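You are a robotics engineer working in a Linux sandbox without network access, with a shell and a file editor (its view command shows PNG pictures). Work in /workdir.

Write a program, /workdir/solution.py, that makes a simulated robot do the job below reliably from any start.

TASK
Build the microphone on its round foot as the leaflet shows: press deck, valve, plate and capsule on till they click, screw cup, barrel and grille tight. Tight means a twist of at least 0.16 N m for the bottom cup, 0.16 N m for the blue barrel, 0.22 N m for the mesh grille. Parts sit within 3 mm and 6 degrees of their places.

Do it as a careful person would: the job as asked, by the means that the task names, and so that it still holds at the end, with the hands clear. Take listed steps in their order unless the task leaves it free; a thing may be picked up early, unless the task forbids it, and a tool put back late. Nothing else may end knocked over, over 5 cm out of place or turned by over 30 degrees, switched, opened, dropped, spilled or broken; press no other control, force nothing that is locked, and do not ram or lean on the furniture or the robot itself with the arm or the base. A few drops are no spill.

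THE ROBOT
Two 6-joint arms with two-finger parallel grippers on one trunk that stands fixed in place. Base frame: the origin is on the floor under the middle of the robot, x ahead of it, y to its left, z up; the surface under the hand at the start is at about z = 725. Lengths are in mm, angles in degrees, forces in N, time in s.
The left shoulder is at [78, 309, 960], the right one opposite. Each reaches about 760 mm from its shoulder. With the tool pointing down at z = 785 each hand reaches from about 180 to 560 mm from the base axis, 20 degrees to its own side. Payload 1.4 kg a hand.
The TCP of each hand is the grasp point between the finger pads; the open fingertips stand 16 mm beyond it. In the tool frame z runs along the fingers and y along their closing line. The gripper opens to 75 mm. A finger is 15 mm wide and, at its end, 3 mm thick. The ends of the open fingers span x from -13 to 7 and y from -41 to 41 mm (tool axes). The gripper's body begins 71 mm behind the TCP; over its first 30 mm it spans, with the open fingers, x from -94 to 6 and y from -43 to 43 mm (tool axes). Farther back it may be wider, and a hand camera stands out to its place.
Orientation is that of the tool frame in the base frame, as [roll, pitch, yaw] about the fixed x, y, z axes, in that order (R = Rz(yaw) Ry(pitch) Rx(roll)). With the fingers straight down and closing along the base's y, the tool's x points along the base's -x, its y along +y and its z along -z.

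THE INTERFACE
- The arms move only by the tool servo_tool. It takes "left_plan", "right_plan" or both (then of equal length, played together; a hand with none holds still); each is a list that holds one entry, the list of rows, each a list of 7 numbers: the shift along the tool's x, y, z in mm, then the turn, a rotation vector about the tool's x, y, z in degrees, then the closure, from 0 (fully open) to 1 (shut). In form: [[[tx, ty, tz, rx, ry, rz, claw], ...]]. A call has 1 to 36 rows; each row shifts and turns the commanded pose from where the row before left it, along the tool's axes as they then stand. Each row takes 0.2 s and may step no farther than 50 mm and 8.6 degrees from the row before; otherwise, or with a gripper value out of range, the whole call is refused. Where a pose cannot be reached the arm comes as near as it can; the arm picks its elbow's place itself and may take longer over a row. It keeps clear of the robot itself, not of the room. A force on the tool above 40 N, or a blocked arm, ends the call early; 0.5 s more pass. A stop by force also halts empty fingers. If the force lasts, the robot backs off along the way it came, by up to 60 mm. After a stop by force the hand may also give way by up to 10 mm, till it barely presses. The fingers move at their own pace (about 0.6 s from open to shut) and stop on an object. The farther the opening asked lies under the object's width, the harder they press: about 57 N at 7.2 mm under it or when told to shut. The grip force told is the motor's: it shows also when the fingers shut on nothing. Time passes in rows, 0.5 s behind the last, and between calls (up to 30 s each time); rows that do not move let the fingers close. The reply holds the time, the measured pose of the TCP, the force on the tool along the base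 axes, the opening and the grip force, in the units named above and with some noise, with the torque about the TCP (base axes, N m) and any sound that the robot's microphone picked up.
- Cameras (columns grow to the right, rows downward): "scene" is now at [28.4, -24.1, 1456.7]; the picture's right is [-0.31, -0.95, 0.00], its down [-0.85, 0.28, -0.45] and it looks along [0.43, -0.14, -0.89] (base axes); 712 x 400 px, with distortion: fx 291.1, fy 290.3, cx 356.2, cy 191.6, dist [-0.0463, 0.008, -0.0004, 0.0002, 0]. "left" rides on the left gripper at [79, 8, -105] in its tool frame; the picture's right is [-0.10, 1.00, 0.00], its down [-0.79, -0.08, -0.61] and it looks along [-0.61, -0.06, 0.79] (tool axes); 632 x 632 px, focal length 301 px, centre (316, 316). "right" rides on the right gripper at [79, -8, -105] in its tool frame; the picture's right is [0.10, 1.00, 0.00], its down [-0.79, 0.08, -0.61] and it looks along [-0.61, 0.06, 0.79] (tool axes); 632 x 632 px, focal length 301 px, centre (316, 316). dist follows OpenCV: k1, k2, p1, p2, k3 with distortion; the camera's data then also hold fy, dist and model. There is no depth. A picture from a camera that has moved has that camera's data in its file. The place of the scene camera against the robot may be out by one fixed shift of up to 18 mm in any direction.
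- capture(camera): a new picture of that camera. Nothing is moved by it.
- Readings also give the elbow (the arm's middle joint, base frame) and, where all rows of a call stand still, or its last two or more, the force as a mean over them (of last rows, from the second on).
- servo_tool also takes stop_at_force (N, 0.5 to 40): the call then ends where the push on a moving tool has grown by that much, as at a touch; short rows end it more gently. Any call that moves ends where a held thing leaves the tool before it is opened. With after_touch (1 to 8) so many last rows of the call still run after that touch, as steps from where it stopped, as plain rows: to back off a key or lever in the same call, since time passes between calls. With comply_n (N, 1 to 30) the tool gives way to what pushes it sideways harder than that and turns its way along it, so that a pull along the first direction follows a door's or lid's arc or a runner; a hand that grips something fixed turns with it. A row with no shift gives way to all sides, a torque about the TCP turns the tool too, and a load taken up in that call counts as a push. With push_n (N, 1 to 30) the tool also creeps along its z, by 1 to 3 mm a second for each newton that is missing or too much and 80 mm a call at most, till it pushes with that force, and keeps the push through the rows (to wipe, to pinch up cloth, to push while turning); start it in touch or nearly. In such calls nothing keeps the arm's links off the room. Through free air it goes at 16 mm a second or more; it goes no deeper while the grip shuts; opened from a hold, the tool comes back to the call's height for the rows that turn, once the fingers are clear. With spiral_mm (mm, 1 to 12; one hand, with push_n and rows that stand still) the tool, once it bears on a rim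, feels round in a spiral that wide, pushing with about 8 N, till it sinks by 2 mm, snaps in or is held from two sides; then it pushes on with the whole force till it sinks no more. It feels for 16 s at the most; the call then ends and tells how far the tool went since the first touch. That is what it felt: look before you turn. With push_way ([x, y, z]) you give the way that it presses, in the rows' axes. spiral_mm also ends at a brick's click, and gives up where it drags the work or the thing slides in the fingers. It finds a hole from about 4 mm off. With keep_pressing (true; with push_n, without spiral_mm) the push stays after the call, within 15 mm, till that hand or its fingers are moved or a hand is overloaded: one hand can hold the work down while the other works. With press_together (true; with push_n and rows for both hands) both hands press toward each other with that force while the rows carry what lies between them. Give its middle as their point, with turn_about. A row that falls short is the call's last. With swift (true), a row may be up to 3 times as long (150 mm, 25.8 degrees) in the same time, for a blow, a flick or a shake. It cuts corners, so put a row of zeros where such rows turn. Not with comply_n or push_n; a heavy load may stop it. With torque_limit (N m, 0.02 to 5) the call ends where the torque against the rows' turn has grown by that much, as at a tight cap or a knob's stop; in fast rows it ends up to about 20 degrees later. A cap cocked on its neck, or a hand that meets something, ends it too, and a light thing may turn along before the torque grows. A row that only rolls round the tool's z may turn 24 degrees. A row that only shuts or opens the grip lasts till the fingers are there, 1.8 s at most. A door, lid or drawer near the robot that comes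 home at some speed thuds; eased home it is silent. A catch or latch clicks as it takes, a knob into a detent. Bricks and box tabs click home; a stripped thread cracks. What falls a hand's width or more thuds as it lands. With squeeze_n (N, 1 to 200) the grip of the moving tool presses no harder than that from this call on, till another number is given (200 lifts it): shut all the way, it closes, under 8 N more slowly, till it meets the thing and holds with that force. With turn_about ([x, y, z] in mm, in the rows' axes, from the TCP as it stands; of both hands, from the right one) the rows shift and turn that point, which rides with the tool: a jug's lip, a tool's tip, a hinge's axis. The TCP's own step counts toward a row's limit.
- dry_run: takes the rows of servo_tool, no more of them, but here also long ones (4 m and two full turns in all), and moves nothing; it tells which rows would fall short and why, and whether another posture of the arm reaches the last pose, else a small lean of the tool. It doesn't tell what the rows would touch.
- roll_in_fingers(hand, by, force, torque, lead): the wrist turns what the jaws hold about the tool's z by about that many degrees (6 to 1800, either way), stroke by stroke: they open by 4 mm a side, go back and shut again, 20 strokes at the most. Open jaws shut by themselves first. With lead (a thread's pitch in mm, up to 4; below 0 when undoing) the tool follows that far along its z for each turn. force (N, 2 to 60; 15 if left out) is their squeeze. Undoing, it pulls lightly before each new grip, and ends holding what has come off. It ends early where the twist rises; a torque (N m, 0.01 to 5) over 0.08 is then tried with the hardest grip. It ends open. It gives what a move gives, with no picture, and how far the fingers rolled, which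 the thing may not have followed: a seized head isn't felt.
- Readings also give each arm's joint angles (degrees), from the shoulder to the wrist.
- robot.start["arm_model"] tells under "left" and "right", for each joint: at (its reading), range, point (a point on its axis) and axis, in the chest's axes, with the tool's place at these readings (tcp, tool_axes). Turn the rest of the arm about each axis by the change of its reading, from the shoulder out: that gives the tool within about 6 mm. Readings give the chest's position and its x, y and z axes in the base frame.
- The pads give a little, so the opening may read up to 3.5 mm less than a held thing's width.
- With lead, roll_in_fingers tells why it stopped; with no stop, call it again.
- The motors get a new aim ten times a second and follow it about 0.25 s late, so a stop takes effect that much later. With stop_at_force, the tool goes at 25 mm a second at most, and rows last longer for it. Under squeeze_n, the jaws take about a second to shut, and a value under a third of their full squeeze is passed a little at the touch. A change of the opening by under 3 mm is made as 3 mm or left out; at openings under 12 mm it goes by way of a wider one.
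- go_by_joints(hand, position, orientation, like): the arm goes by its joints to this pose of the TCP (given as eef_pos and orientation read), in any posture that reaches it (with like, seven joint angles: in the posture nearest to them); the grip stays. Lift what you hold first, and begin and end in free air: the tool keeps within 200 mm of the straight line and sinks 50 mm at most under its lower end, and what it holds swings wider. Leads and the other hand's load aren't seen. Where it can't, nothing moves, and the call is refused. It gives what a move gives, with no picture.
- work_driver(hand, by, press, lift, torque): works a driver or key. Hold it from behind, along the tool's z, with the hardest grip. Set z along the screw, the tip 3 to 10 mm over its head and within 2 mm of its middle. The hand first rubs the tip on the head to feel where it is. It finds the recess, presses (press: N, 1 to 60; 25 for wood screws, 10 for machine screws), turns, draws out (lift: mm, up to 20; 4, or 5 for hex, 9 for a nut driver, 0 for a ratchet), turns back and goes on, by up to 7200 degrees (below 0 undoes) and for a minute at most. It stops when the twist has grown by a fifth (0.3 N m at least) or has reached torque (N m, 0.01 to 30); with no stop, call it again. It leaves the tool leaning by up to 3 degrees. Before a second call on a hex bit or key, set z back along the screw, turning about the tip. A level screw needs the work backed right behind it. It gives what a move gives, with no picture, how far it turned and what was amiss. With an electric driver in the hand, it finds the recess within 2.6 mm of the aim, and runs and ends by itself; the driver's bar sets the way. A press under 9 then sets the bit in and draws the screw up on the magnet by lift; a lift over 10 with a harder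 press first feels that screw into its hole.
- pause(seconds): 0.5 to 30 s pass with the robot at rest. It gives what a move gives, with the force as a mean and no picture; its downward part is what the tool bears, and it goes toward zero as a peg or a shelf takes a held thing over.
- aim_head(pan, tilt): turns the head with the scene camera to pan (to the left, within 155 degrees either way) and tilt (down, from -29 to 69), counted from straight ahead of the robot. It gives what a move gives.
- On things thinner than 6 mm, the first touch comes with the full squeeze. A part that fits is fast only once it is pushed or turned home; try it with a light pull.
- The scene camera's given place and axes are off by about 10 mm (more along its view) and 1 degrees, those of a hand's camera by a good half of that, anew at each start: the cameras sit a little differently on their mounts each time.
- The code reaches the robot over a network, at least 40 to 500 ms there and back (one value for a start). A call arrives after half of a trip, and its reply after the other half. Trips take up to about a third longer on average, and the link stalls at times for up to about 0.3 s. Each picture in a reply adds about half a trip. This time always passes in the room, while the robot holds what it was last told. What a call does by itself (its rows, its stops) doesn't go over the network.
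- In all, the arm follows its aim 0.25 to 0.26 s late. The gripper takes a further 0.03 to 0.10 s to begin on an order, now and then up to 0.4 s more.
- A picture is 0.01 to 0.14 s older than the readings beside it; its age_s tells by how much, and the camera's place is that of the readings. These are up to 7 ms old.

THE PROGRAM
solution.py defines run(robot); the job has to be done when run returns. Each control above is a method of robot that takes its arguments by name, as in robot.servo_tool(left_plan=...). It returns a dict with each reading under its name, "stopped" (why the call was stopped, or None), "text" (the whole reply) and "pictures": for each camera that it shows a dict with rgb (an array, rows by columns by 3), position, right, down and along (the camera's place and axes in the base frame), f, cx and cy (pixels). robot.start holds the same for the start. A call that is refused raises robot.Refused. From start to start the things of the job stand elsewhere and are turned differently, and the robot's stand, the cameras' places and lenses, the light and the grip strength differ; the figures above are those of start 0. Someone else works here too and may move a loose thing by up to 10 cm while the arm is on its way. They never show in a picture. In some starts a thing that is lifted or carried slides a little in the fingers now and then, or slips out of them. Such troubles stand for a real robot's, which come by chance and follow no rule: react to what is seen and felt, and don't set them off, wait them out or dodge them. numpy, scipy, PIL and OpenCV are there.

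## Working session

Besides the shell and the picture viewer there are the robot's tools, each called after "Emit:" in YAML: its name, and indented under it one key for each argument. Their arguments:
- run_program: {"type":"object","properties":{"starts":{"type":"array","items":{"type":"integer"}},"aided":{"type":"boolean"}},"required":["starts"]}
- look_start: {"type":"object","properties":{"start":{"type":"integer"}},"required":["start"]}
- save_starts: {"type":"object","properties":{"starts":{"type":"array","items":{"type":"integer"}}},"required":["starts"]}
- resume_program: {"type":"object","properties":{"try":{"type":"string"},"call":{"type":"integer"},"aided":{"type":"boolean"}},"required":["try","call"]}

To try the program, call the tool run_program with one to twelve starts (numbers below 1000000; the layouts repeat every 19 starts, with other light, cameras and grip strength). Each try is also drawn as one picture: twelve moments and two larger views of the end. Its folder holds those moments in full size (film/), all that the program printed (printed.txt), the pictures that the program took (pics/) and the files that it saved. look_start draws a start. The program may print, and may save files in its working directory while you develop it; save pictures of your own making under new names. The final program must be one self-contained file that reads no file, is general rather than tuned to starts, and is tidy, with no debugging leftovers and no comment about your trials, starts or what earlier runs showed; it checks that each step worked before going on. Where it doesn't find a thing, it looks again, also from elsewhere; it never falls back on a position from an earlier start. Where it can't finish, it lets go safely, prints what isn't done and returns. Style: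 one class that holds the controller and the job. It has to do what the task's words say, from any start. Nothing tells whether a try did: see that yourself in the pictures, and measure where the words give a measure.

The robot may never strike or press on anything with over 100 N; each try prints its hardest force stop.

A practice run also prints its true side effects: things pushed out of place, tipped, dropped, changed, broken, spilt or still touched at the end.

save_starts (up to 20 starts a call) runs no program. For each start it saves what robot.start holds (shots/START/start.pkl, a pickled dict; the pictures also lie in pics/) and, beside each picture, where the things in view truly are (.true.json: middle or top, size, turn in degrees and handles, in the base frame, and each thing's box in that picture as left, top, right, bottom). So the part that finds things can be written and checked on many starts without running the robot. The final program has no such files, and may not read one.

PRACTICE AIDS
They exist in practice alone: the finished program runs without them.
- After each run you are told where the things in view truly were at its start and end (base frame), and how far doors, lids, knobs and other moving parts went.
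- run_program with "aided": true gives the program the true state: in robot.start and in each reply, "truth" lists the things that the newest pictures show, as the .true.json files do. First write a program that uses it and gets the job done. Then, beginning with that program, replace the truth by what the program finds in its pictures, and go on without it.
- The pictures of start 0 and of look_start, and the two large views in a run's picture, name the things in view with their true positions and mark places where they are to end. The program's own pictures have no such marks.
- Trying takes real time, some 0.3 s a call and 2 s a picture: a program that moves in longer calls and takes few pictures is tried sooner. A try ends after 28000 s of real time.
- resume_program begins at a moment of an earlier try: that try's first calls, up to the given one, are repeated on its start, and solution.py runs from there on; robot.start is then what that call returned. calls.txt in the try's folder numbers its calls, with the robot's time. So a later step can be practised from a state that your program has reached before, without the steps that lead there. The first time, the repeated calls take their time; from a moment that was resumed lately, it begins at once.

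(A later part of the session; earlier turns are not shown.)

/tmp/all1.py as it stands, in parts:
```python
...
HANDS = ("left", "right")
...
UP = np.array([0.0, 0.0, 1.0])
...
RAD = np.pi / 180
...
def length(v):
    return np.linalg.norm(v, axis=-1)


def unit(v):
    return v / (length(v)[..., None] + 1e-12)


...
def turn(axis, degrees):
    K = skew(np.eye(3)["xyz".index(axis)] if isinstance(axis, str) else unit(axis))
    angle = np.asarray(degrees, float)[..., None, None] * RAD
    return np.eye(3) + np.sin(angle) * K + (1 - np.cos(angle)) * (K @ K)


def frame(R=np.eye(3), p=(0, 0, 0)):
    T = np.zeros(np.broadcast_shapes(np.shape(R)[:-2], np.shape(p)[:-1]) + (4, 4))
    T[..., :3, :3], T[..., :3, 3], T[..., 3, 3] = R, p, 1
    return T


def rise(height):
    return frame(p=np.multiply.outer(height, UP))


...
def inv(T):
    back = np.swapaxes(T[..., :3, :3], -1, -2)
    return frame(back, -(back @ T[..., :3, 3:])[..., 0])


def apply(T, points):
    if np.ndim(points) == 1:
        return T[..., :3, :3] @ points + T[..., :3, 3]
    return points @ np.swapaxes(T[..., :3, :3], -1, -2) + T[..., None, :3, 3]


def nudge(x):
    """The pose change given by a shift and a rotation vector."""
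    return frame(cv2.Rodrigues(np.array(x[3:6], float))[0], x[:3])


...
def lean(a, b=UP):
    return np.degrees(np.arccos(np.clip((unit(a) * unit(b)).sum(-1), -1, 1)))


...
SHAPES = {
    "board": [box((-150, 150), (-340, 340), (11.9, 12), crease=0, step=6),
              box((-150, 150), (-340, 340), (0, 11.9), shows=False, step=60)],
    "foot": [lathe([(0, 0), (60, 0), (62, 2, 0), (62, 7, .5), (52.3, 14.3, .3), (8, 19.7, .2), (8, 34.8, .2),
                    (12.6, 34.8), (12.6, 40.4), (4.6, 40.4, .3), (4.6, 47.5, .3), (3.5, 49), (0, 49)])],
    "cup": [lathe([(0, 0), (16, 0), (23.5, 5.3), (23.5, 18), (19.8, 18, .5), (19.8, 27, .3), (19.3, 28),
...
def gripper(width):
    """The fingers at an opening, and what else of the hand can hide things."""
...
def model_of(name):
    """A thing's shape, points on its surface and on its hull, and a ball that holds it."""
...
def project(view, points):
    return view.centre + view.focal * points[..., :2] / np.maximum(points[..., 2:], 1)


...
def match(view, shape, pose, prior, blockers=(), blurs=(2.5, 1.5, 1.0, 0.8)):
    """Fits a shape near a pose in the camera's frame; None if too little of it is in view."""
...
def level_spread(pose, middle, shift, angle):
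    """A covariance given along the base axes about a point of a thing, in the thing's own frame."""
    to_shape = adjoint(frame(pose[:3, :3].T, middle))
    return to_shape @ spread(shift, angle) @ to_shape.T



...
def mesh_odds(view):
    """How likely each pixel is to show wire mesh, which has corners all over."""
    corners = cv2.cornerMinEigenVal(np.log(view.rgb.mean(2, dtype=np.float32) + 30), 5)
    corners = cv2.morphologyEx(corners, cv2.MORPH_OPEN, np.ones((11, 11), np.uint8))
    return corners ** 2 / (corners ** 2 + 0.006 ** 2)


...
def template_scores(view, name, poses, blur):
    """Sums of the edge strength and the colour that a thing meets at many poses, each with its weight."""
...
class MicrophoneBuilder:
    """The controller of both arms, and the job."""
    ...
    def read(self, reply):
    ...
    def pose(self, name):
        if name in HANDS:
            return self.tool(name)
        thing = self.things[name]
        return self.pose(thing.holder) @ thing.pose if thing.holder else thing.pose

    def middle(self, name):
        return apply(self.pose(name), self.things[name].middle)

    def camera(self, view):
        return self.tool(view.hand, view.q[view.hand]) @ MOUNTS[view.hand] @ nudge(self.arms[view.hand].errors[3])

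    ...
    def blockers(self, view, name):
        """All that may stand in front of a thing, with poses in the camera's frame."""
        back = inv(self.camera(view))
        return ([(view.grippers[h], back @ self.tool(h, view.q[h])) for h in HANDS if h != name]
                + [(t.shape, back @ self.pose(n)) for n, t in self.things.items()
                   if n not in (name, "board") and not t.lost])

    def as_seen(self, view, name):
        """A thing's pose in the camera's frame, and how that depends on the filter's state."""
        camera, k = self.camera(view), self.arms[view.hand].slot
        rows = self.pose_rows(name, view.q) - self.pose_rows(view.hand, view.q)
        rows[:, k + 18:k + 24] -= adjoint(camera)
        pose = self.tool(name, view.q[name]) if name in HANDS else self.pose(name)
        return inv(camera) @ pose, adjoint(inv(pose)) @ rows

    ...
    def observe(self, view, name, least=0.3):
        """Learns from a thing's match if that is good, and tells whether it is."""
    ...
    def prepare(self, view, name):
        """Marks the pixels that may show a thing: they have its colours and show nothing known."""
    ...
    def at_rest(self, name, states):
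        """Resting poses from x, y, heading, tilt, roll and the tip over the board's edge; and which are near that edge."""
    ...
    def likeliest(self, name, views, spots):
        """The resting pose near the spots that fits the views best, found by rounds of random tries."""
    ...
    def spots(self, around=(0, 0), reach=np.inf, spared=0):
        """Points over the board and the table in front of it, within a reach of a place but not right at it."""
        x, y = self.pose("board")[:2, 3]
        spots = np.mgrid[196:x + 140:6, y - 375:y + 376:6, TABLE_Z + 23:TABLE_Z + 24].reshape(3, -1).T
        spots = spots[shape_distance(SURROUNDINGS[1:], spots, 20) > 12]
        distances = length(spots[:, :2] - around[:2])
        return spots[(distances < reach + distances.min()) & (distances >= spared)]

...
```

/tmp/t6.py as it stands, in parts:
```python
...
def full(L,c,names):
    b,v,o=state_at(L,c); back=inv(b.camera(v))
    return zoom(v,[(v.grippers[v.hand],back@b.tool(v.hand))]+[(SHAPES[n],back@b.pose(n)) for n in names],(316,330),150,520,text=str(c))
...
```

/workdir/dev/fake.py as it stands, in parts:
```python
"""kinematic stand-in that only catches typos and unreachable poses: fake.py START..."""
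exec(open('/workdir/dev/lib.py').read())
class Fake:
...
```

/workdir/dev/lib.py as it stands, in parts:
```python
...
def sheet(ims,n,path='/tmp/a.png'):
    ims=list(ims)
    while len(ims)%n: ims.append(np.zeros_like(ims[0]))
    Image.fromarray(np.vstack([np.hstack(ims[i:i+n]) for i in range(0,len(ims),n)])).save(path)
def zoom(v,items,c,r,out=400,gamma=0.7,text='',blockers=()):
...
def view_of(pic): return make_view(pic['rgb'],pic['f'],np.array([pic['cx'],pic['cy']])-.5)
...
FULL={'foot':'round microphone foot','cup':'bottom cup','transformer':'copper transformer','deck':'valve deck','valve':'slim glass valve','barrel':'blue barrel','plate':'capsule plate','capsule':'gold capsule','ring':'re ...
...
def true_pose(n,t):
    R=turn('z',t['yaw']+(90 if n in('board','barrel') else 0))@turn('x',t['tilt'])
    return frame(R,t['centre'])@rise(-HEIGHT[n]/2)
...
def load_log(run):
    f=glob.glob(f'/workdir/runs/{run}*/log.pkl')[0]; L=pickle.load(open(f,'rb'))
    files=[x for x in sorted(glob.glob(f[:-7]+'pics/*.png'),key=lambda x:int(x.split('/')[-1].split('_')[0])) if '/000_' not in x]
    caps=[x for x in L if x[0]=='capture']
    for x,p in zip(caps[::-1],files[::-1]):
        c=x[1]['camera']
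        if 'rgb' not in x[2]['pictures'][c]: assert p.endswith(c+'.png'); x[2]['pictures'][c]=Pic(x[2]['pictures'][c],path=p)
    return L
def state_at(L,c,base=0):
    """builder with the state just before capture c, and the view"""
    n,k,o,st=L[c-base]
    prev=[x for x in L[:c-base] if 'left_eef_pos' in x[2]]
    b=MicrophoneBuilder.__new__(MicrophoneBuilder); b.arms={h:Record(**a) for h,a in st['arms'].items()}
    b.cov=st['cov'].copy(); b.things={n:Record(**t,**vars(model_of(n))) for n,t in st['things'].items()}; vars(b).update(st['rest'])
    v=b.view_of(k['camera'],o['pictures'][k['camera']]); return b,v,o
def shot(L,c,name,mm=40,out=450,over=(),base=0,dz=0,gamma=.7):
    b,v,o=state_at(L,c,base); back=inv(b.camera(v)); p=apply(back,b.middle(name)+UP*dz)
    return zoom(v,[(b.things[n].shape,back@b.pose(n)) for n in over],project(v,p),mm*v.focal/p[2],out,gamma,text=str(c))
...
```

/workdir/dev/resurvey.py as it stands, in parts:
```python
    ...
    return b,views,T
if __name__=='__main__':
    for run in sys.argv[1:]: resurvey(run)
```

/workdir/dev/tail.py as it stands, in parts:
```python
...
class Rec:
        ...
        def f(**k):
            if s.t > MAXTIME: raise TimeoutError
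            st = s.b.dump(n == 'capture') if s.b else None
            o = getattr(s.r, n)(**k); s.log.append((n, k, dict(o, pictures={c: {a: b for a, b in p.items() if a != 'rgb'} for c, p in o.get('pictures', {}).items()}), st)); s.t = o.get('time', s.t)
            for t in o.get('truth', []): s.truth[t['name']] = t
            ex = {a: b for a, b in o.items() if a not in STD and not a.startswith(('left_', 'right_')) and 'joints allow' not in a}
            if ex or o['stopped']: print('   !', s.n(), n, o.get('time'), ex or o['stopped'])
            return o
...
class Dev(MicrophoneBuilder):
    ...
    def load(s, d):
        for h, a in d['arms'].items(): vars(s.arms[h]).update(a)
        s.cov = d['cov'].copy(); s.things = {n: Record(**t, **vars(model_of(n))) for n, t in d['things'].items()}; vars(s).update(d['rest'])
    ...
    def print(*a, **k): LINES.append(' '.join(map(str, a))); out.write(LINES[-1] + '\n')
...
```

```bash
cd /workdir; grep -h "found" runs/022_start77/full.txt | cut -c1-250; for s in runs/02[012]_start*; do echo -n "$s "; grep -h "^   found" $s/full.txt | head -1 | grep -o "gril[0-9]*!*\( E[0-9]*\)*" | tr '\n' ' '; grep -h -A1 "plan grille" $s/full.txt | grep -o "grill [0-9./!]*" | head -3| tr '\n' ' '; grep -h "truth grille" $s/full.txt | head -1 | grep -o "tilt [0-9.]*" | tr '\n' ' '; echo; done
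cat > /tmp/c8.py <<'E'
import sys; sys.path.insert(0,'/workdir/dev')
from lib import *
L=load_log('022_start77')
ims=[shot(L,c,'grille',70,450,['grille']) for c in (619,621,626)]
for c in (619,621):
    b,v,o=state_at(L,c); b.random=np.random.default_rng(1)
    r=b.likeliest('grille',[v],b.spots(b.middle('grille'),125)); back=inv(b.camera(v))
    fit=match(v,SHAPES['grille'],back@r.pose,r.doubt,b.blockers(v,'grille'))
    print(c,r.score,fit.score,lean(r.pose[:3,2]),r.pose[:3,3])
    p=apply(back,b.middle('grille'))
    ims.append(zoom(v,[(SHAPES['grille'],back@r.pose@nudge(fit.x))],project(v,p),70*v.focal/p[2],450))
v.rgb=np.repeat((v.odds*255).astype(np.uint8)[...,None],3,2)
ims.append(zoom(v,[],project(v,p),70*v.focal/p[2],450))
sheet(ims,3)
E
OMP_NUM_THREADS=1 python /tmp/c8.py
```

```text
   found foot40 ring35 wind47 card28 tran49 caps28 barr33 plat38 rack23 cup35 deck35 gril23 valv30 stan45
   found foot28
   found foot17! E23
   found foot18
   found foot17! E25
   found foot17
   found gril23
   found gril22 E21
runs/020_start38 gril25 
runs/020_start41 gril30 
runs/020_start42 gril32 
runs/020_start43 
runs/020_start46 gril26 
runs/020_start50 gril29 grill 0.42/3/0.4 grill 0.11/20/0.0! tilt 0 tilt 0.3 
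runs/021_start58 gril26 E10 
runs/021_start59 gril30 grill 0.46/9/2.8 grill 0.45/1/1.9 tilt 1 tilt 1.1 
runs/021_start63 
runs/021_start64 gril24 
runs/021_start66 
runs/021_start67 gril26 
runs/021_start68 gril27 
runs/021_start70 gril26 E14 
runs/021_start71 gril30 E13 
runs/021_start72 gril33 
runs/021_start73 gril27 
runs/021_start74 gril26 
runs/022_start76 gril32 grill 0.58/4/0.8 grill 0.53/23/1.2 tilt 1 tilt 1.6 
runs/022_start77 gril23 grill 0.30/14/4.3 grill 0.31/9/1.3 grill 0.26/10/0.0! tilt 103 tilt 2.0 
runs/022_start78 gril30 grill 0.48/2/1.0 grill 0.46/15/2.5 tilt 0 tilt 1.1 
runs/022_start79 gril34 
runs/022_start80 gril30 grill 0.49/0/0.8 grill 0.43/11/0.8 tilt 0 tilt 0.5 
runs/022_start81 gril29 grill 0.42/2/0.3 grill 0.53/20/2.2 grill 0.51/16/0.4 tilt 0 tilt 0.4 
runs/022_start82 gril28 
runs/022_start83 gril24 grill 0.49/0/1.1 grill 0.50/8/1.5 tilt 0 tilt 1.1 
runs/022_start84 gril28 grill 0.45/1/0.9 grill 0.57/4/1.4 grill 0.54/12/1.7 tilt 0 tilt 0.9 
runs/022_start85 gril28 grill 0.56/1/1.1 grill 0.43/8/1.0 tilt 1 tilt 1.5 
runs/022_start86 gril28 
runs/022_start87 gril31 grill 0.44/7/1.6 grill 0.57/2/0.7 grill 0.46/11/1.0 tilt 2 tilt 8.0 
619 0.19562743853623785 0.26178127104825377 90.0 [ 352.54 -230.17  748.5 ]
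621 0.2154783619608625 0.2593290957314708 90.0 [ 395.95 -251.59  748.5 ]grep: runs/020_start43/full.txt: No such file or directory
grep: runs/020_start43/full.txt: No such file or directory
grep: runs/020_start43/full.txt: No such file or directory
```

View /tmp/a.png

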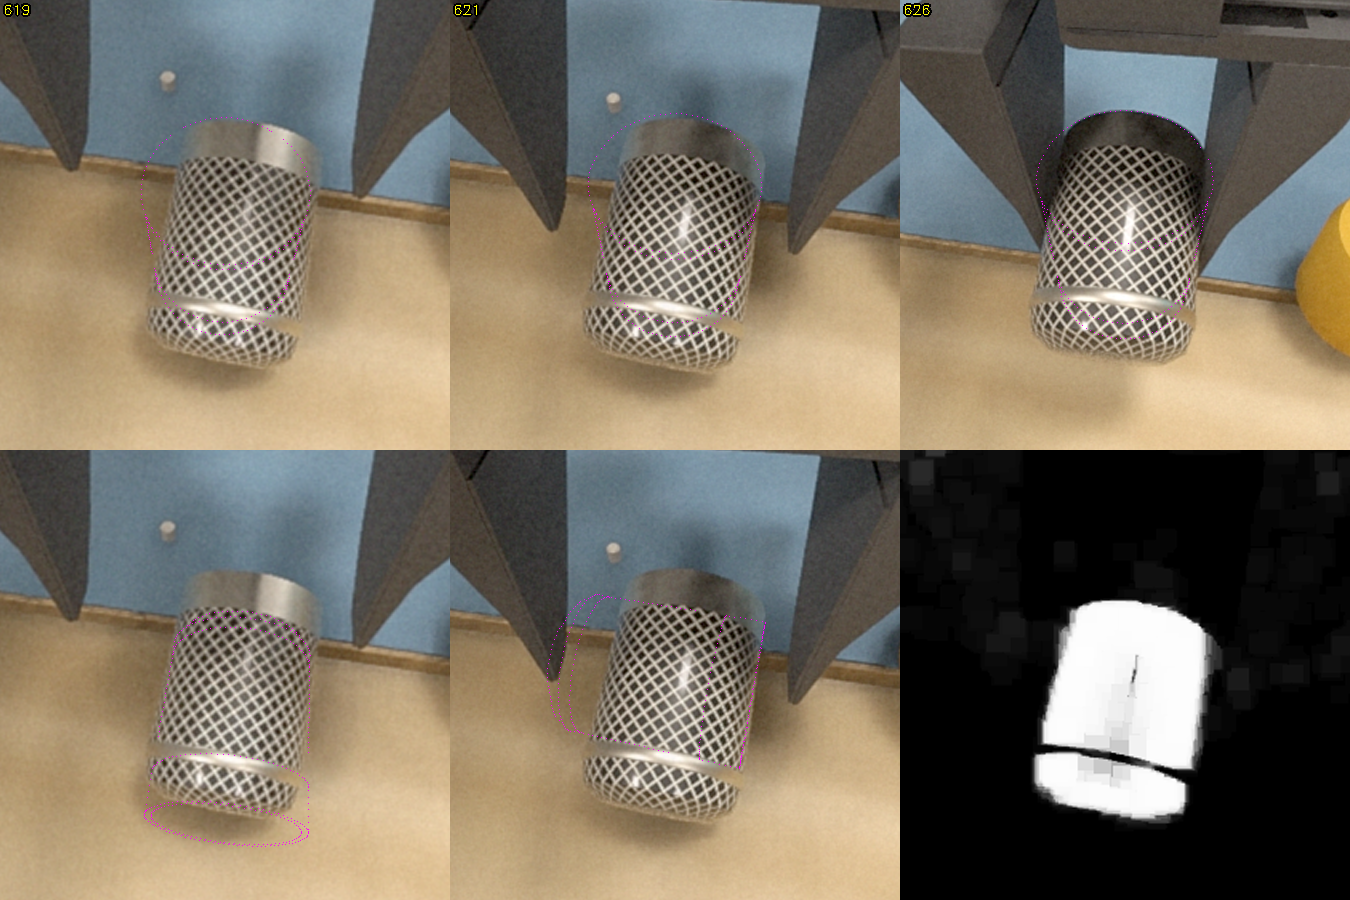

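```bash
cd /workdir; cat > /tmp/c9.py <<'E'
import sys,re; sys.path.insert(0,'/workdir/dev')
from lib import *
def plain(v,kind):
    m=mesh_odds(v)
    if kind=='paint':
        m=cv2.erode(m,np.ones((3,3),np.uint8))[...,None]; rgb=(v.rgb*(1-m)+m*np.float32([120,40,160])).astype(np.uint8)
    elif kind=='morph':
        k=cv2.getStructuringElement(cv2.MORPH_ELLIPSE,(9,9))
        c,o=cv2.morphologyEx(v.rgb,cv2.MORPH_CLOSE,k),cv2.morphologyEx(v.rgb,cv2.MORPH_OPEN,k)
        rgb=np.dstack([c[...,0],o[...,0],c[...,2],o[...,2]])
    elif kind=='med':
        mm=cv2.erode(m,np.ones((5,5),np.uint8))[...,None]; g=cv2.GaussianBlur(v.rgb,(0,0),3); rgb=(v.rgb*(1-mm)+mm*g).astype(np.uint8)
    else: rgb=v.rgb
    return Record(**{**vars(v),'rgb':rgb,'maps':{}})
if __name__=='__main__':
  ims=[]; res={}
  for s in (76,78,80,81,83,84,85,87):
    L=load_log(f'022_start{s}')
    txt=open(f'/workdir/runs/022_start{s}/full.txt').read()
    i=txt.index('plan grille'); calls=[int(m[1]) for m in re.finditer(r'look (\d+) . .*grill 0\.[3-9]',txt[i:])][:8]
    for c in calls:
        b,v,o=state_at(L,c); seen,rows=b.as_seen(v,'grille'); bl=b.blockers(v,'grille')
        prior=level_spread(seen,UP*33,2,3)
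        f0=match(v,SHAPES['grille'],seen,prior,bl)
        if not f0 or f0.score<.4: continue
        good=seen@nudge(f0.x)
        for kind in ('raw','paint','morph','med'):
            p=plain(v,kind); f=match(p,SHAPES['grille'],seen,prior,bl)
            d=apply(seen@nudge(f.x)-good,UP*5)
            bad=[]
            for X in (frame(turn('x',90),(0,33,33)),frame(turn('y',90),(-33,0,33)),frame(turn('x',180),(0,0,66)),frame(p=(20,0,0)),frame(p=(0,20,0)),rise(22)):
                g=match(p,SHAPES['grille'],good@X,level_spread(good@X,UP*33,2,3),bl); bad.append(g.score if g else 0)
            res.setdefault(kind,[]).append([f.score,max(bad),f.score-max(bad),*d,length(apply(good,UP*33))])
            if s in(76,84) and c in calls[1:5:2] and kind!='raw':
                q=apply(seen,UP*33); p.rgb=np.ascontiguousarray(p.rgb[...,:3]); ims.append(zoom(p,[(SHAPES['grille'],seen@nudge(f.x))],project(v,q),50*v.focal/q[2],330,text=f'{c} {kind} {f.score:.2f}'))
  for k,r in res.items():
    r=np.array(r); print(k,len(r),'mean',r.mean(0),'min',r.min(0),'max',r.max(0),'sd',r.std(0))
  sheet(ims,3)
E
OMP_NUM_THREADS=1 python /tmp/c9.py
```

```text
raw 63 mean [  0.52   0.35   0.16   0.     0.     0.   150.75] min [  0.41   0.26   0.03   0.     0.     0.   124.33] max [  0.72   0.49   0.37   0.     0.     0.   188.03] sd [ 0.07  0.06  0.07  0.    0.    0.   19.27]
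paint 63 mean [  0.54   0.32   0.22  -0.03   0.18  -0.78 150.75] min [  0.39   0.21   0.04  -6.57  -5.48  -6.25 124.33] max [  0.86   0.44   0.62   4.19   4.49   4.2  188.03] sd [ 0.09  0.05  0.1   1.23  1.32  2.16 19.27]
morph 63 mean [  0.46   0.31   0.15  -0.24  -0.24   0.39 150.75] min [  0.32   0.21  -0.02  -5.15  -3.94  -5.81 124.33] max [  0.64   0.43   0.31   1.57   5.17   6.24 188.03] sd [ 0.06  0.05  0.07  1.    1.38  2.54 19.27]
med 63 mean [  0.53   0.32   0.2   -0.06  -0.07  -0.98 150.75] min [  0.37   0.21   0.03  -6.71  -3.63  -5.45 124.33] max [  0.74   0.45   0.48   3.18   2.36   2.65 188.03] sd [ 0.08  0.06  0.08  1.21  0.89  1.42 19.27]
```

View /tmp/a.png

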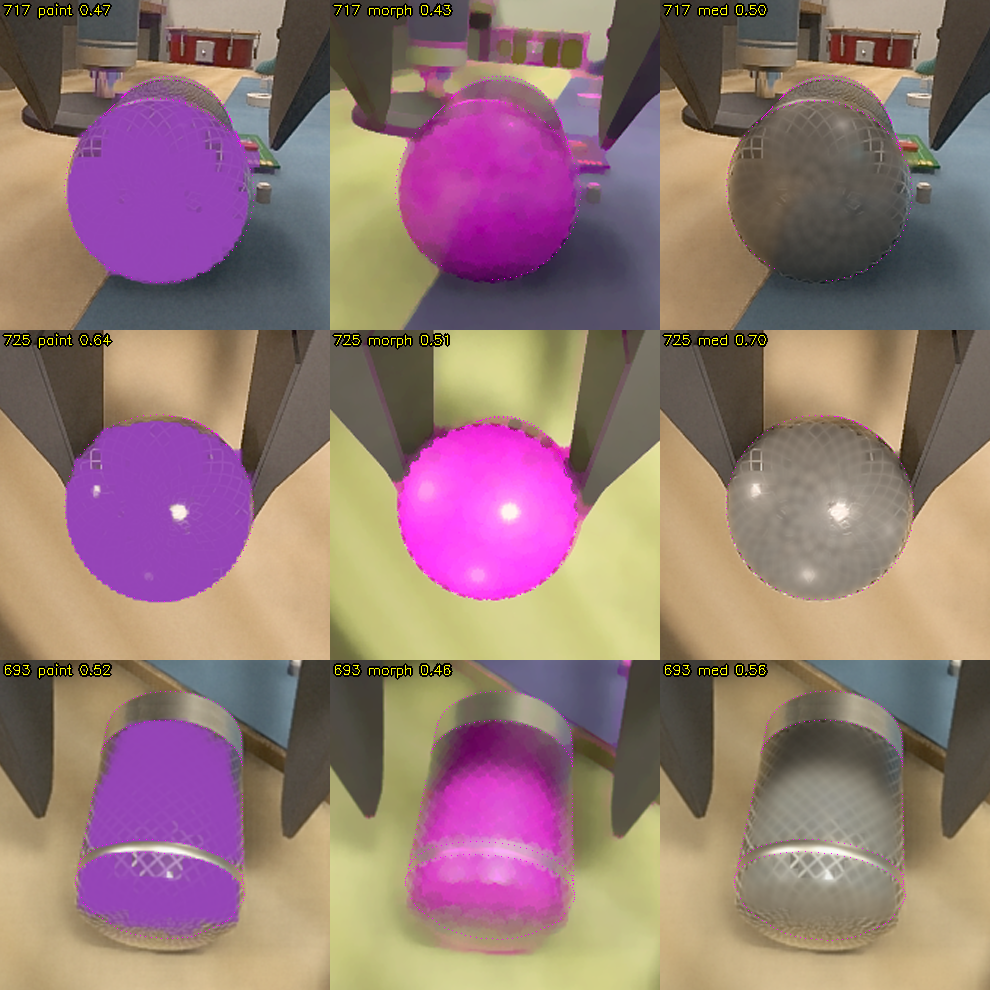

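```bash
cd /workdir; cat dev/resurvey.py | head -40; cat > /tmp/c10.py <<'E'
import sys,re; sys.path.insert(0,'/workdir/dev'); sys.path.insert(0,'/tmp')
import lib
from lib import *
from c9 import plain
runs=sorted(glob.glob('/workdir/runs/02[12]_start*/marks.pkl'))
for f in runs[int(sys.argv[1])::2]:
    run=f.split('/')[-2]
    M=pickle.load(open(f,'rb'))
    if 'surveyed' not in M: continue
    L=load_log(run); st=M['surveyed']; T=st['truth']
    if FULL['grille'] not in T: continue
    caps=[i for i,x in enumerate(L[:st['call']+1]) if x[0]=='capture']
    b=MicrophoneBuilder.__new__(MicrophoneBuilder); b.arms={h:Record(**a) for h,a in st['arms'].items()}
    b.cov=st['cov'].copy(); b.things={n:Record(**t,**vars(model_of(n))) for n,t in st['things'].items()}; vars(b).update(st['rest'])
    views=[]
    for i in caps:
        v=view_of(dict(L[i][2]['pictures'][L[i][1]['camera']],rgb=L[i][2]['pictures'][L[i][1]['camera']]['rgb'])); v.hand=L[i][1]['camera']; v.q={h:a['q'] for h,a in L[i][3]['arms'].items()}; v.grippers={h:gripper(75.) for h in HANDS}; views.append(v)
    t=T[FULL['grille']]; off=b.pose('board')@inv(true_pose('board',T[FULL['board']])); tp=off@true_pose('grille',t)
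    out=f"{run} tilt {t['tilt']:3.0f} "
    for kind in ('raw','paint','med'):
        P=[plain(v,kind) for v in views]
        for p,v in zip(P,views): p.mesh=mesh_odds(v)
        old=lib.mesh_odds; lib.mesh_odds=lambda v:v.mesh
        r=b.likeliest('grille',P,b.spots()); lib.mesh_odds=old
        out+=f"| {kind} {r.score:.2f} E{length(apply(r.pose-tp,UP*33)):3.0f} A{lean(r.pose[:3,2],tp[:3,2]):3.0f} "
    print(out,flush=True)
E
(OMP_NUM_THREADS=1 python /tmp/c10.py 0 > /tmp/o0.txt 2>&1 & OMP_NUM_THREADS=1 python /tmp/c10.py 1 > /tmp/o1.txt 2>&1; wait); sort /tmp/o0.txt /tmp/o1.txt
```

```text
exec(open('/workdir/dev/lib.py').read())
import resource
def resurvey(run,cls=MicrophoneBuilder):
    L=load_log(run)
    class R: start=L[0][2]
    b=cls(R); views=[]; T={}
    for n,k,o,st in L[1:]:
        for t in o.get('truth',[]): T[t['name']]=t
        if n=='capture': views.append(b.view_of(k['camera'],o['pictures'][k['camera']]))
        else: b.read(o)
        if len(views)==12: break
    del L
    t0=time.process_time()
    for hand in HANDS: b.find_fingers([v for v in views if v.hand==hand][1::3])
    assert b.find_board(views); out=[]
    for name in LOOKS: r=b.find(name,views,b.spots()); out.append((name,r,b.last_score))
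    off=true_pose('board',T[FULL['board']])@inv(b.pose('board')) if FULL['board'] in T else np.eye(4)
    print(run,' '.join(f"{n[:4]}{s*100:.0f}{'' if r else '!'}"+(f"/{length(apply(off,b.middle(n))-T[FULL[n]]['centre']):.0f}" if FULL.get(n) in T else '') for n,r,s in out),'cpu %.0f'%(time.process_time()-t0),flush=True)
    return b,views,T
if __name__=='__main__':
    for run in sys.argv[1:]: resurvey(run)
                                                       ^^^^^^^^^^^^
                                                       ^^^^^^^^^^^^
    r=b.likeliest('grille',P,b.spots()); lib.mesh_odds=old
    r=b.likeliest('grille',P,b.spots()); lib.mesh_odds=old
    tilts = LOOKS[name][1] + LOOKS[name][2] * (name in self.handled)
    tilts = LOOKS[name][1] + LOOKS[name][2] * (name in self.handled)
  File "/tmp/all1.py", line 993, in likeliest
  File "/tmp/all2.py", line 993, in likeliest
  File "/tmp/c10.py", line 24, in <module>
  File "/tmp/c10.py", line 24, in <module>
AttributeError: 'MicrophoneBuilder' object has no attribute 'handled'
AttributeError: 'MicrophoneBuilder' object has no attribute 'handled'
Traceback (most recent call last):
Traceback (most recent call last):
```

```bash
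cd /workdir; sed -i "s/vars(b).update(st\['rest'\])/b.handled=set(); vars(b).update(st['rest'])/" /tmp/c10.py; (OMP_NUM_THREADS=1 python /tmp/c10.py 0 > /tmp/o0.txt 2>&1 & OMP_NUM_THREADS=1 python /tmp/c10.py 1 > /tmp/o1.txt 2>&1; wait); sort /tmp/o0.txt /tmp/o1.txt
```

```text
021_start58 tilt 102 | raw 0.29 E  4 A 87 | paint 0.31 E  3 A 85 | med 0.26 E  4 A 87 
021_start59 tilt  90 | raw 0.30 E  5 A 90 | paint 0.32 E  5 A 90 | med 0.30 E  5 A 90 
021_start64 tilt  90 | raw 0.25 E  5 A179 | paint 0.26 E  5 A179 | med 0.24 E  5 A179 
021_start67 tilt  90 | raw 0.26 E  3 A 91 | paint 0.29 E  3 A 90 | med 0.26 E  3 A 90 
021_start68 tilt  90 | raw 0.27 E  4 A 91 | paint 0.31 E  4 A 90 | med 0.28 E  4 A 89 
021_start70 tilt  90 | raw 0.26 E 13 A179 | paint 0.25 E 13 A178 | med 0.26 E 13 A178 
021_start71 tilt  90 | raw 0.30 E 14 A 90 | paint 0.30 E 15 A 90 | med 0.30 E 14 A 90 
021_start72 tilt  90 | raw 0.33 E  5 A 90 | paint 0.37 E  4 A 91 | med 0.33 E  5 A 91 
021_start73 tilt  90 | raw 0.28 E  4 A 90 | paint 0.27 E  3 A 91 | med 0.27 E  4 A 91 
021_start74 tilt  90 | raw 0.26 E  3 A 89 | paint 0.32 E  4 A 88 | med 0.28 E  4 A 85 
022_start76 tilt  90 | raw 0.32 E  5 A  0 | paint 0.40 E  5 A  2 | med 0.33 E  5 A  1 
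022_start77 tilt 102 | raw 0.23 E  6 A102 | paint 0.25 E  6 A102 | med 0.23 E  6 A102 
022_start78 tilt  90 | raw 0.30 E  4 A 90 | paint 0.31 E  4 A 90 | med 0.30 E  4 A 90 
022_start79 tilt   0 | raw 0.33 E  3 A  0 | paint 0.39 E  3 A  0 | med 0.33 E  4 A  0 
022_start80 tilt  90 | raw 0.30 E  5 A180 | paint 0.32 E  5 A180 | med 0.31 E  5 A180 
022_start81 tilt  90 | raw 0.29 E  3 A 90 | paint 0.34 E  4 A 90 | med 0.29 E  4 A 91 
022_start83 tilt  90 | raw 0.24 E  6 A179 | paint 0.26 E  6 A178 | med 0.25 E  6 A178 
022_start84 tilt  90 | raw 0.28 E  5 A 90 | paint 0.32 E  4 A 89 | med 0.28 E  5 A 90 
022_start85 tilt  90 | raw 0.28 E  2 A179 | paint 0.31 E  2 A179 | med 0.25 E  2 A180 
022_start86 tilt  90 | raw 0.28 E  4 A 91 | paint 0.28 E  3 A 91 | med 0.28 E  4 A 91 
022_start87 tilt  90 | raw 0.31 E  4 A 90 | paint 0.38 E  3 A 90 | med 0.31 E  4 A 89 
```

```bash
cd /workdir; cat > /tmp/c11.py <<'E'
import sys,re; sys.path.insert(0,'/workdir/dev'); sys.path.insert(0,'/tmp')
import lib
from lib import *
from c9 import plain
L=load_log('022_start77'); ims=[]
for c in (619,621):
  b,v,o=state_at(L,c); back=inv(b.camera(v)); m=b.middle('grille'); mesh=mesh_odds(v); old=lib.mesh_odds
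  print(m, b.pose('board')[:3,3])
  for kind in ('raw','paint','med'):
    p=plain(v,kind); lib.mesh_odds=lambda v:mesh; b.prepare(p,'grille'); lib.mesh_odds=old
    g=np.random.default_rng(0); n=20000
    st=np.c_[m[:2]+g.uniform(-15,15,(n,2)),g.uniform(0,360,n),np.full(n,90),np.zeros(n),g.uniform(5,22,n)]
    poses,_=b.at_rest('grille',st); e,ew,cc,cw=template_scores(p,'grille',back@poses,1); sc=e/(ew+.3)+.25*cc/(cw+.3); k=sc.argmax()
    f=match(p,SHAPES['grille'],back@poses[k],level_spread(poses[k],UP*33,3,5),b.blockers(v,'grille'))
    e0,ew0,c0,cw0=template_scores(p,'grille',(back@b.pose('grille'))[None],1); f0=match(p,SHAPES['grille'],back@b.pose('grille'),level_spread(b.pose('grille'),UP*33,[3,3,.4],.5),b.blockers(v,'grille'))
    print(c,kind,st[k],'%.2f e %.2f c %.2f fit %.2f'%(sc[k],e[k]/ew[k],cc[k]/cw[k],f.score),'| upright e %.2f c %.2f fit %.2f'%(e0/ew0,c0/cw0,f0.score))
    q=apply(back,m); ims.append(zoom(p,[(SHAPES['grille'],back@poses[k]@nudge(f.x))],project(v,q),60*v.focal/q[2],420,text=f'{c} {kind} {f.score:.2f}'))
sheet(ims,3)
E
OMP_NUM_THREADS=1 python /tmp/c11.py 2>&1 | grep -v Deprec
```

```text
  print(c,kind,st[k],'%.2f e %.2f c %.2f fit %.2f'%(sc[k],e[k]/ew[k],cc[k]/cw[k],f.score),'| upright e %.2f c %.2f fit %.2f'%(e0/ew0,c0/cw0,f0.score))
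[ 391.68 -223.76  760.03] [575.14 -33.08 725.  ]
619 raw [ 395.01 -220.89  108.51   90.      0.      8.49] 0.18 e 0.03 c 0.88 fit 0.22 | upright e 0.02 c 0.72 fit 0.29
619 paint [ 388.71 -226.07  267.03   90.      0.     15.55] 0.24 e 0.16 c 0.70 fit 0.41 | upright e 0.01 c 0.72 fit 0.15
619 med [ 383.86 -228.88   94.39   90.      0.     18.7 ] 0.20 e 0.10 c 0.68 fit 0.25 | upright e -0.00 c 0.72 fit 0.19
[ 394.04 -226.14  757.86] [575.13 -33.07 725.  ]
621 raw [ 401.38 -228.43   89.73   90.      0.     18.48] 0.19 e 0.05 c 0.82 fit 0.32 | upright e 0.02 c 0.76 fit 0.30
621 paint [ 387.63 -216.98  176.39   90.      0.     13.59] 0.25 e 0.18 c 0.67 fit 0.19 | upright e 0.02 c 0.76 fit 0.19
621 med [ 383.74 -217.62  177.85   90.      0.      6.19] 0.20 e 0.12 c 0.62 fit 0.24 | upright e 0.01 c 0.76 fit 0.23
```

View /tmp/a.png

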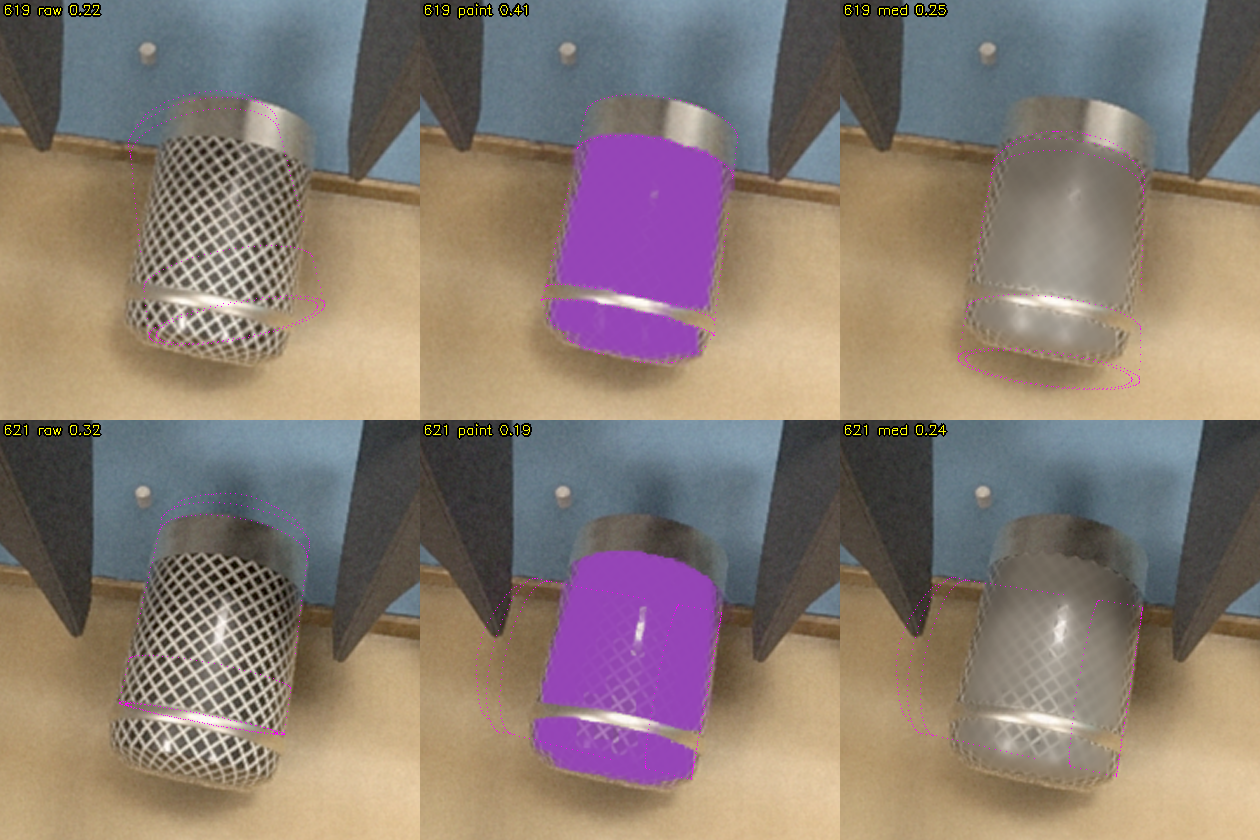

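```bash
cd /workdir; cat > /tmp/c12.py <<'E'
import sys,re; sys.path.insert(0,'/workdir/dev')
from lib import *
def plain(v,kind):
    m=mesh_odds(v); P=np.float32([120,40,160])
    if kind=='raw': return v
    if kind=='p0': m=cv2.erode(m,np.ones((3,3),np.uint8))
    if kind=='p1': m=(m*4-.6).clip(0,1)
    if kind=='p2': m=cv2.erode((m*4-.6).clip(0,1),np.ones((3,3),np.uint8))
    if kind=='p3': m=cv2.erode((m*10-.6).clip(0,1),np.ones((3,3),np.uint8))
    if kind=='b1': m=(m*4-.6).clip(0,1); P=cv2.GaussianBlur(v.rgb,(0,0),3)
    if kind=='b2': m=cv2.erode((m*8-.6).clip(0,1),np.ones((3,3),np.uint8)); P=cv2.GaussianBlur(v.rgb*m[...,None],(0,0),4)/(cv2.GaussianBlur(m,(0,0),4)[...,None]+1e-3)
    if kind=='b3': m=cv2.erode((m*8-.6).clip(0,1),np.ones((5,5),np.uint8)); P=cv2.GaussianBlur(v.rgb*m[...,None],(0,0),4)/(cv2.GaussianBlur(m,(0,0),4)[...,None]+1e-3)
    m=m[...,None]; rgb=(v.rgb*(1-m)+m*P).astype(np.uint8)
    return Record(**{**vars(v),'rgb':rgb,'maps':{}})
KINDS=('raw','p0','p1','p2','p3','b1','b2','b3')
if __name__=='__main__':
  ims=[]; res={}; res2={}
  for s in (76,78,80,81,83,84,85):
    L=load_log(f'022_start{s}')
    txt=open(f'/workdir/runs/022_start{s}/full.txt').read()
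    i=txt.index('plan grille'); j=txt.index('== grille_done')
    c1=[int(m[1]) for m in re.finditer(r'look (\d+) . .*grill 0\.[4-9]',txt[i:j])][:10:2]
    c2=[int(m[1]) for m in re.finditer(r'look (\d+) . .*grill 0\.[2-9]',txt[j:])][:6]
    for c in c1+c2:
        b,v,o=state_at(L,c)
        if c in c2:
            for n in ('foot','cup','barrel','ring'): b.observe(v,n)
        seen,rows=b.as_seen(v,'grille'); bl=b.blockers(v,'grille')
        if length(apply(seen,UP*33))>260: continue
        prior=level_spread(seen,UP*33,2,3)
        f0=match(v,SHAPES['grille'],seen,prior,bl)
        if not f0: continue
        good=seen@nudge(f0.x) if c in c1 else seen
        for kind in KINDS:
            p=plain(v,kind); f=match(p,SHAPES['grille'],seen,prior,bl)
            if c in c2:
                d=apply(nudge(f.x),UP*33)-UP*33; d=seen[:3,:3]@d; ray=unit(apply(seen,UP*33)); res2.setdefault(kind,[]).append([f.score,length(d-ray*(d@ray)),d@ray,length(f.x[3:5])/RAD])
            else:
              bad=[]
              for X in (frame(turn('x',90),(0,33,33)),frame(turn('y',90),(-33,0,33)),frame(turn('x',180),(0,0,66)),frame(turn('x',180),(0,0,78)),frame(p=(20,0,0)),frame(p=(0,20,0)),rise(22)):
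                g=match(p,SHAPES['grille'],good@X,level_spread(good@X,UP*33,2,3),bl); bad.append(g.score if g else 0)
              res.setdefault(kind,[]).append([f.score,np.mean(bad),max(bad),f.score-max(bad)])
            if (s,c) in ((84,c1[0]),(80,c1[2])):
                q=apply(seen,UP*33); ims.append(zoom(p,[(SHAPES['grille'],seen@nudge(f.x))],project(v,q),50*v.focal/q[2],330,text=f'{c} {kind} {f.score:.2f}'))
  for k in KINDS:
    r=np.array(res[k]); r2=np.array(res2[k]); print(k,len(r),'mean',r.mean(0),'min',r.min(0)[[0,3]],'| seated',len(r2),r2.mean(0),'sd',r2.std(0))
  sheet(ims,4)
E
OMP_NUM_THREADS=1 python /tmp/c12.py
```

```text
raw 33 mean [0.53 0.26 0.35 0.18] min [0.41 0.06] | seated 34 [0.54 2.64 3.15 1.69] sd [0.08 2.72 3.84 1.22]
p0 33 mean [0.57 0.22 0.33 0.24] min [0.39 0.09] | seated 34 [0.55 1.93 1.14 1.64] sd [0.07 2.2  3.35 1.24]
p1 33 mean [0.49 0.2  0.32 0.18] min [ 0.34 -0.  ] | seated 34 [0.47 2.73 0.26 2.63] sd [0.09 2.65 4.65 1.68]
p2 33 mean [0.53 0.2  0.31 0.22] min [0.37 0.08] | seated 34 [0.51 2.5  1.56 2.38] sd [0.08 2.65 4.4  1.49]
p3 33 mean [0.49 0.19 0.29 0.2 ] min [0.32 0.04] | seated 34 [0.48 2.73 0.58 2.68] sd [0.1  2.3  4.9  1.72]
b1 33 mean [0.51 0.2  0.3  0.22] min [0.38 0.08] | seated 34 [0.5  2.44 0.38 2.58] sd [0.09 2.28 4.65 1.57]
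b2 33 mean [0.52 0.2  0.31 0.21] min [0.38 0.09] | seated 34 [0.5  2.73 0.65 2.67] sd [0.09 2.43 4.82 1.64]
b3 33 mean [0.55 0.21 0.31 0.24] min [0.4  0.11] | seated 34 [0.53 2.82 1.7  2.68] sd [0.08 2.57 4.74 1.48]
```

```bash
cd /workdir; cat > /tmp/c13.py <<'E'
import sys,re; sys.path.insert(0,'/workdir/dev'); sys.path.insert(0,'/tmp')
from lib import *
from c12 import plain
ims=[]
for s in (76,80,81,84):
    L=load_log(f'022_start{s}')
    txt=open(f'/workdir/runs/022_start{s}/full.txt').read()
    j=txt.index('== grille_done')
    c2=[int(m[1]) for m in re.finditer(r'look (\d+) . .*grill 0\.[2-9]',txt[j:])][:6]
    n=0
    for c in c2:
        b,v,o=state_at(L,c)
        for nm in ('foot','cup','barrel','ring'): b.observe(v,nm)
        seen,rows=b.as_seen(v,'grille'); bl=b.blockers(v,'grille')
        if length(apply(seen,UP*33))>260 or n>2: continue
        n+=1; p=plain(v,'p0'); f=match(p,SHAPES['grille'],seen,level_spread(seen,UP*33,2,3),bl)
        q=apply(seen,UP*33); ims.append(zoom(v,[(SHAPES['grille'],seen)],project(v,q),50*v.focal/q[2],350,text=f'{s} {c} {f.score:.2f} {f.x[:3].round(1)} {(f.x[3:5]/RAD).round(0)}',blockers=bl))
sheet(ims,4)
E
OMP_NUM_THREADS=1 python /tmp/c13.py
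```

```text
(no output)
```

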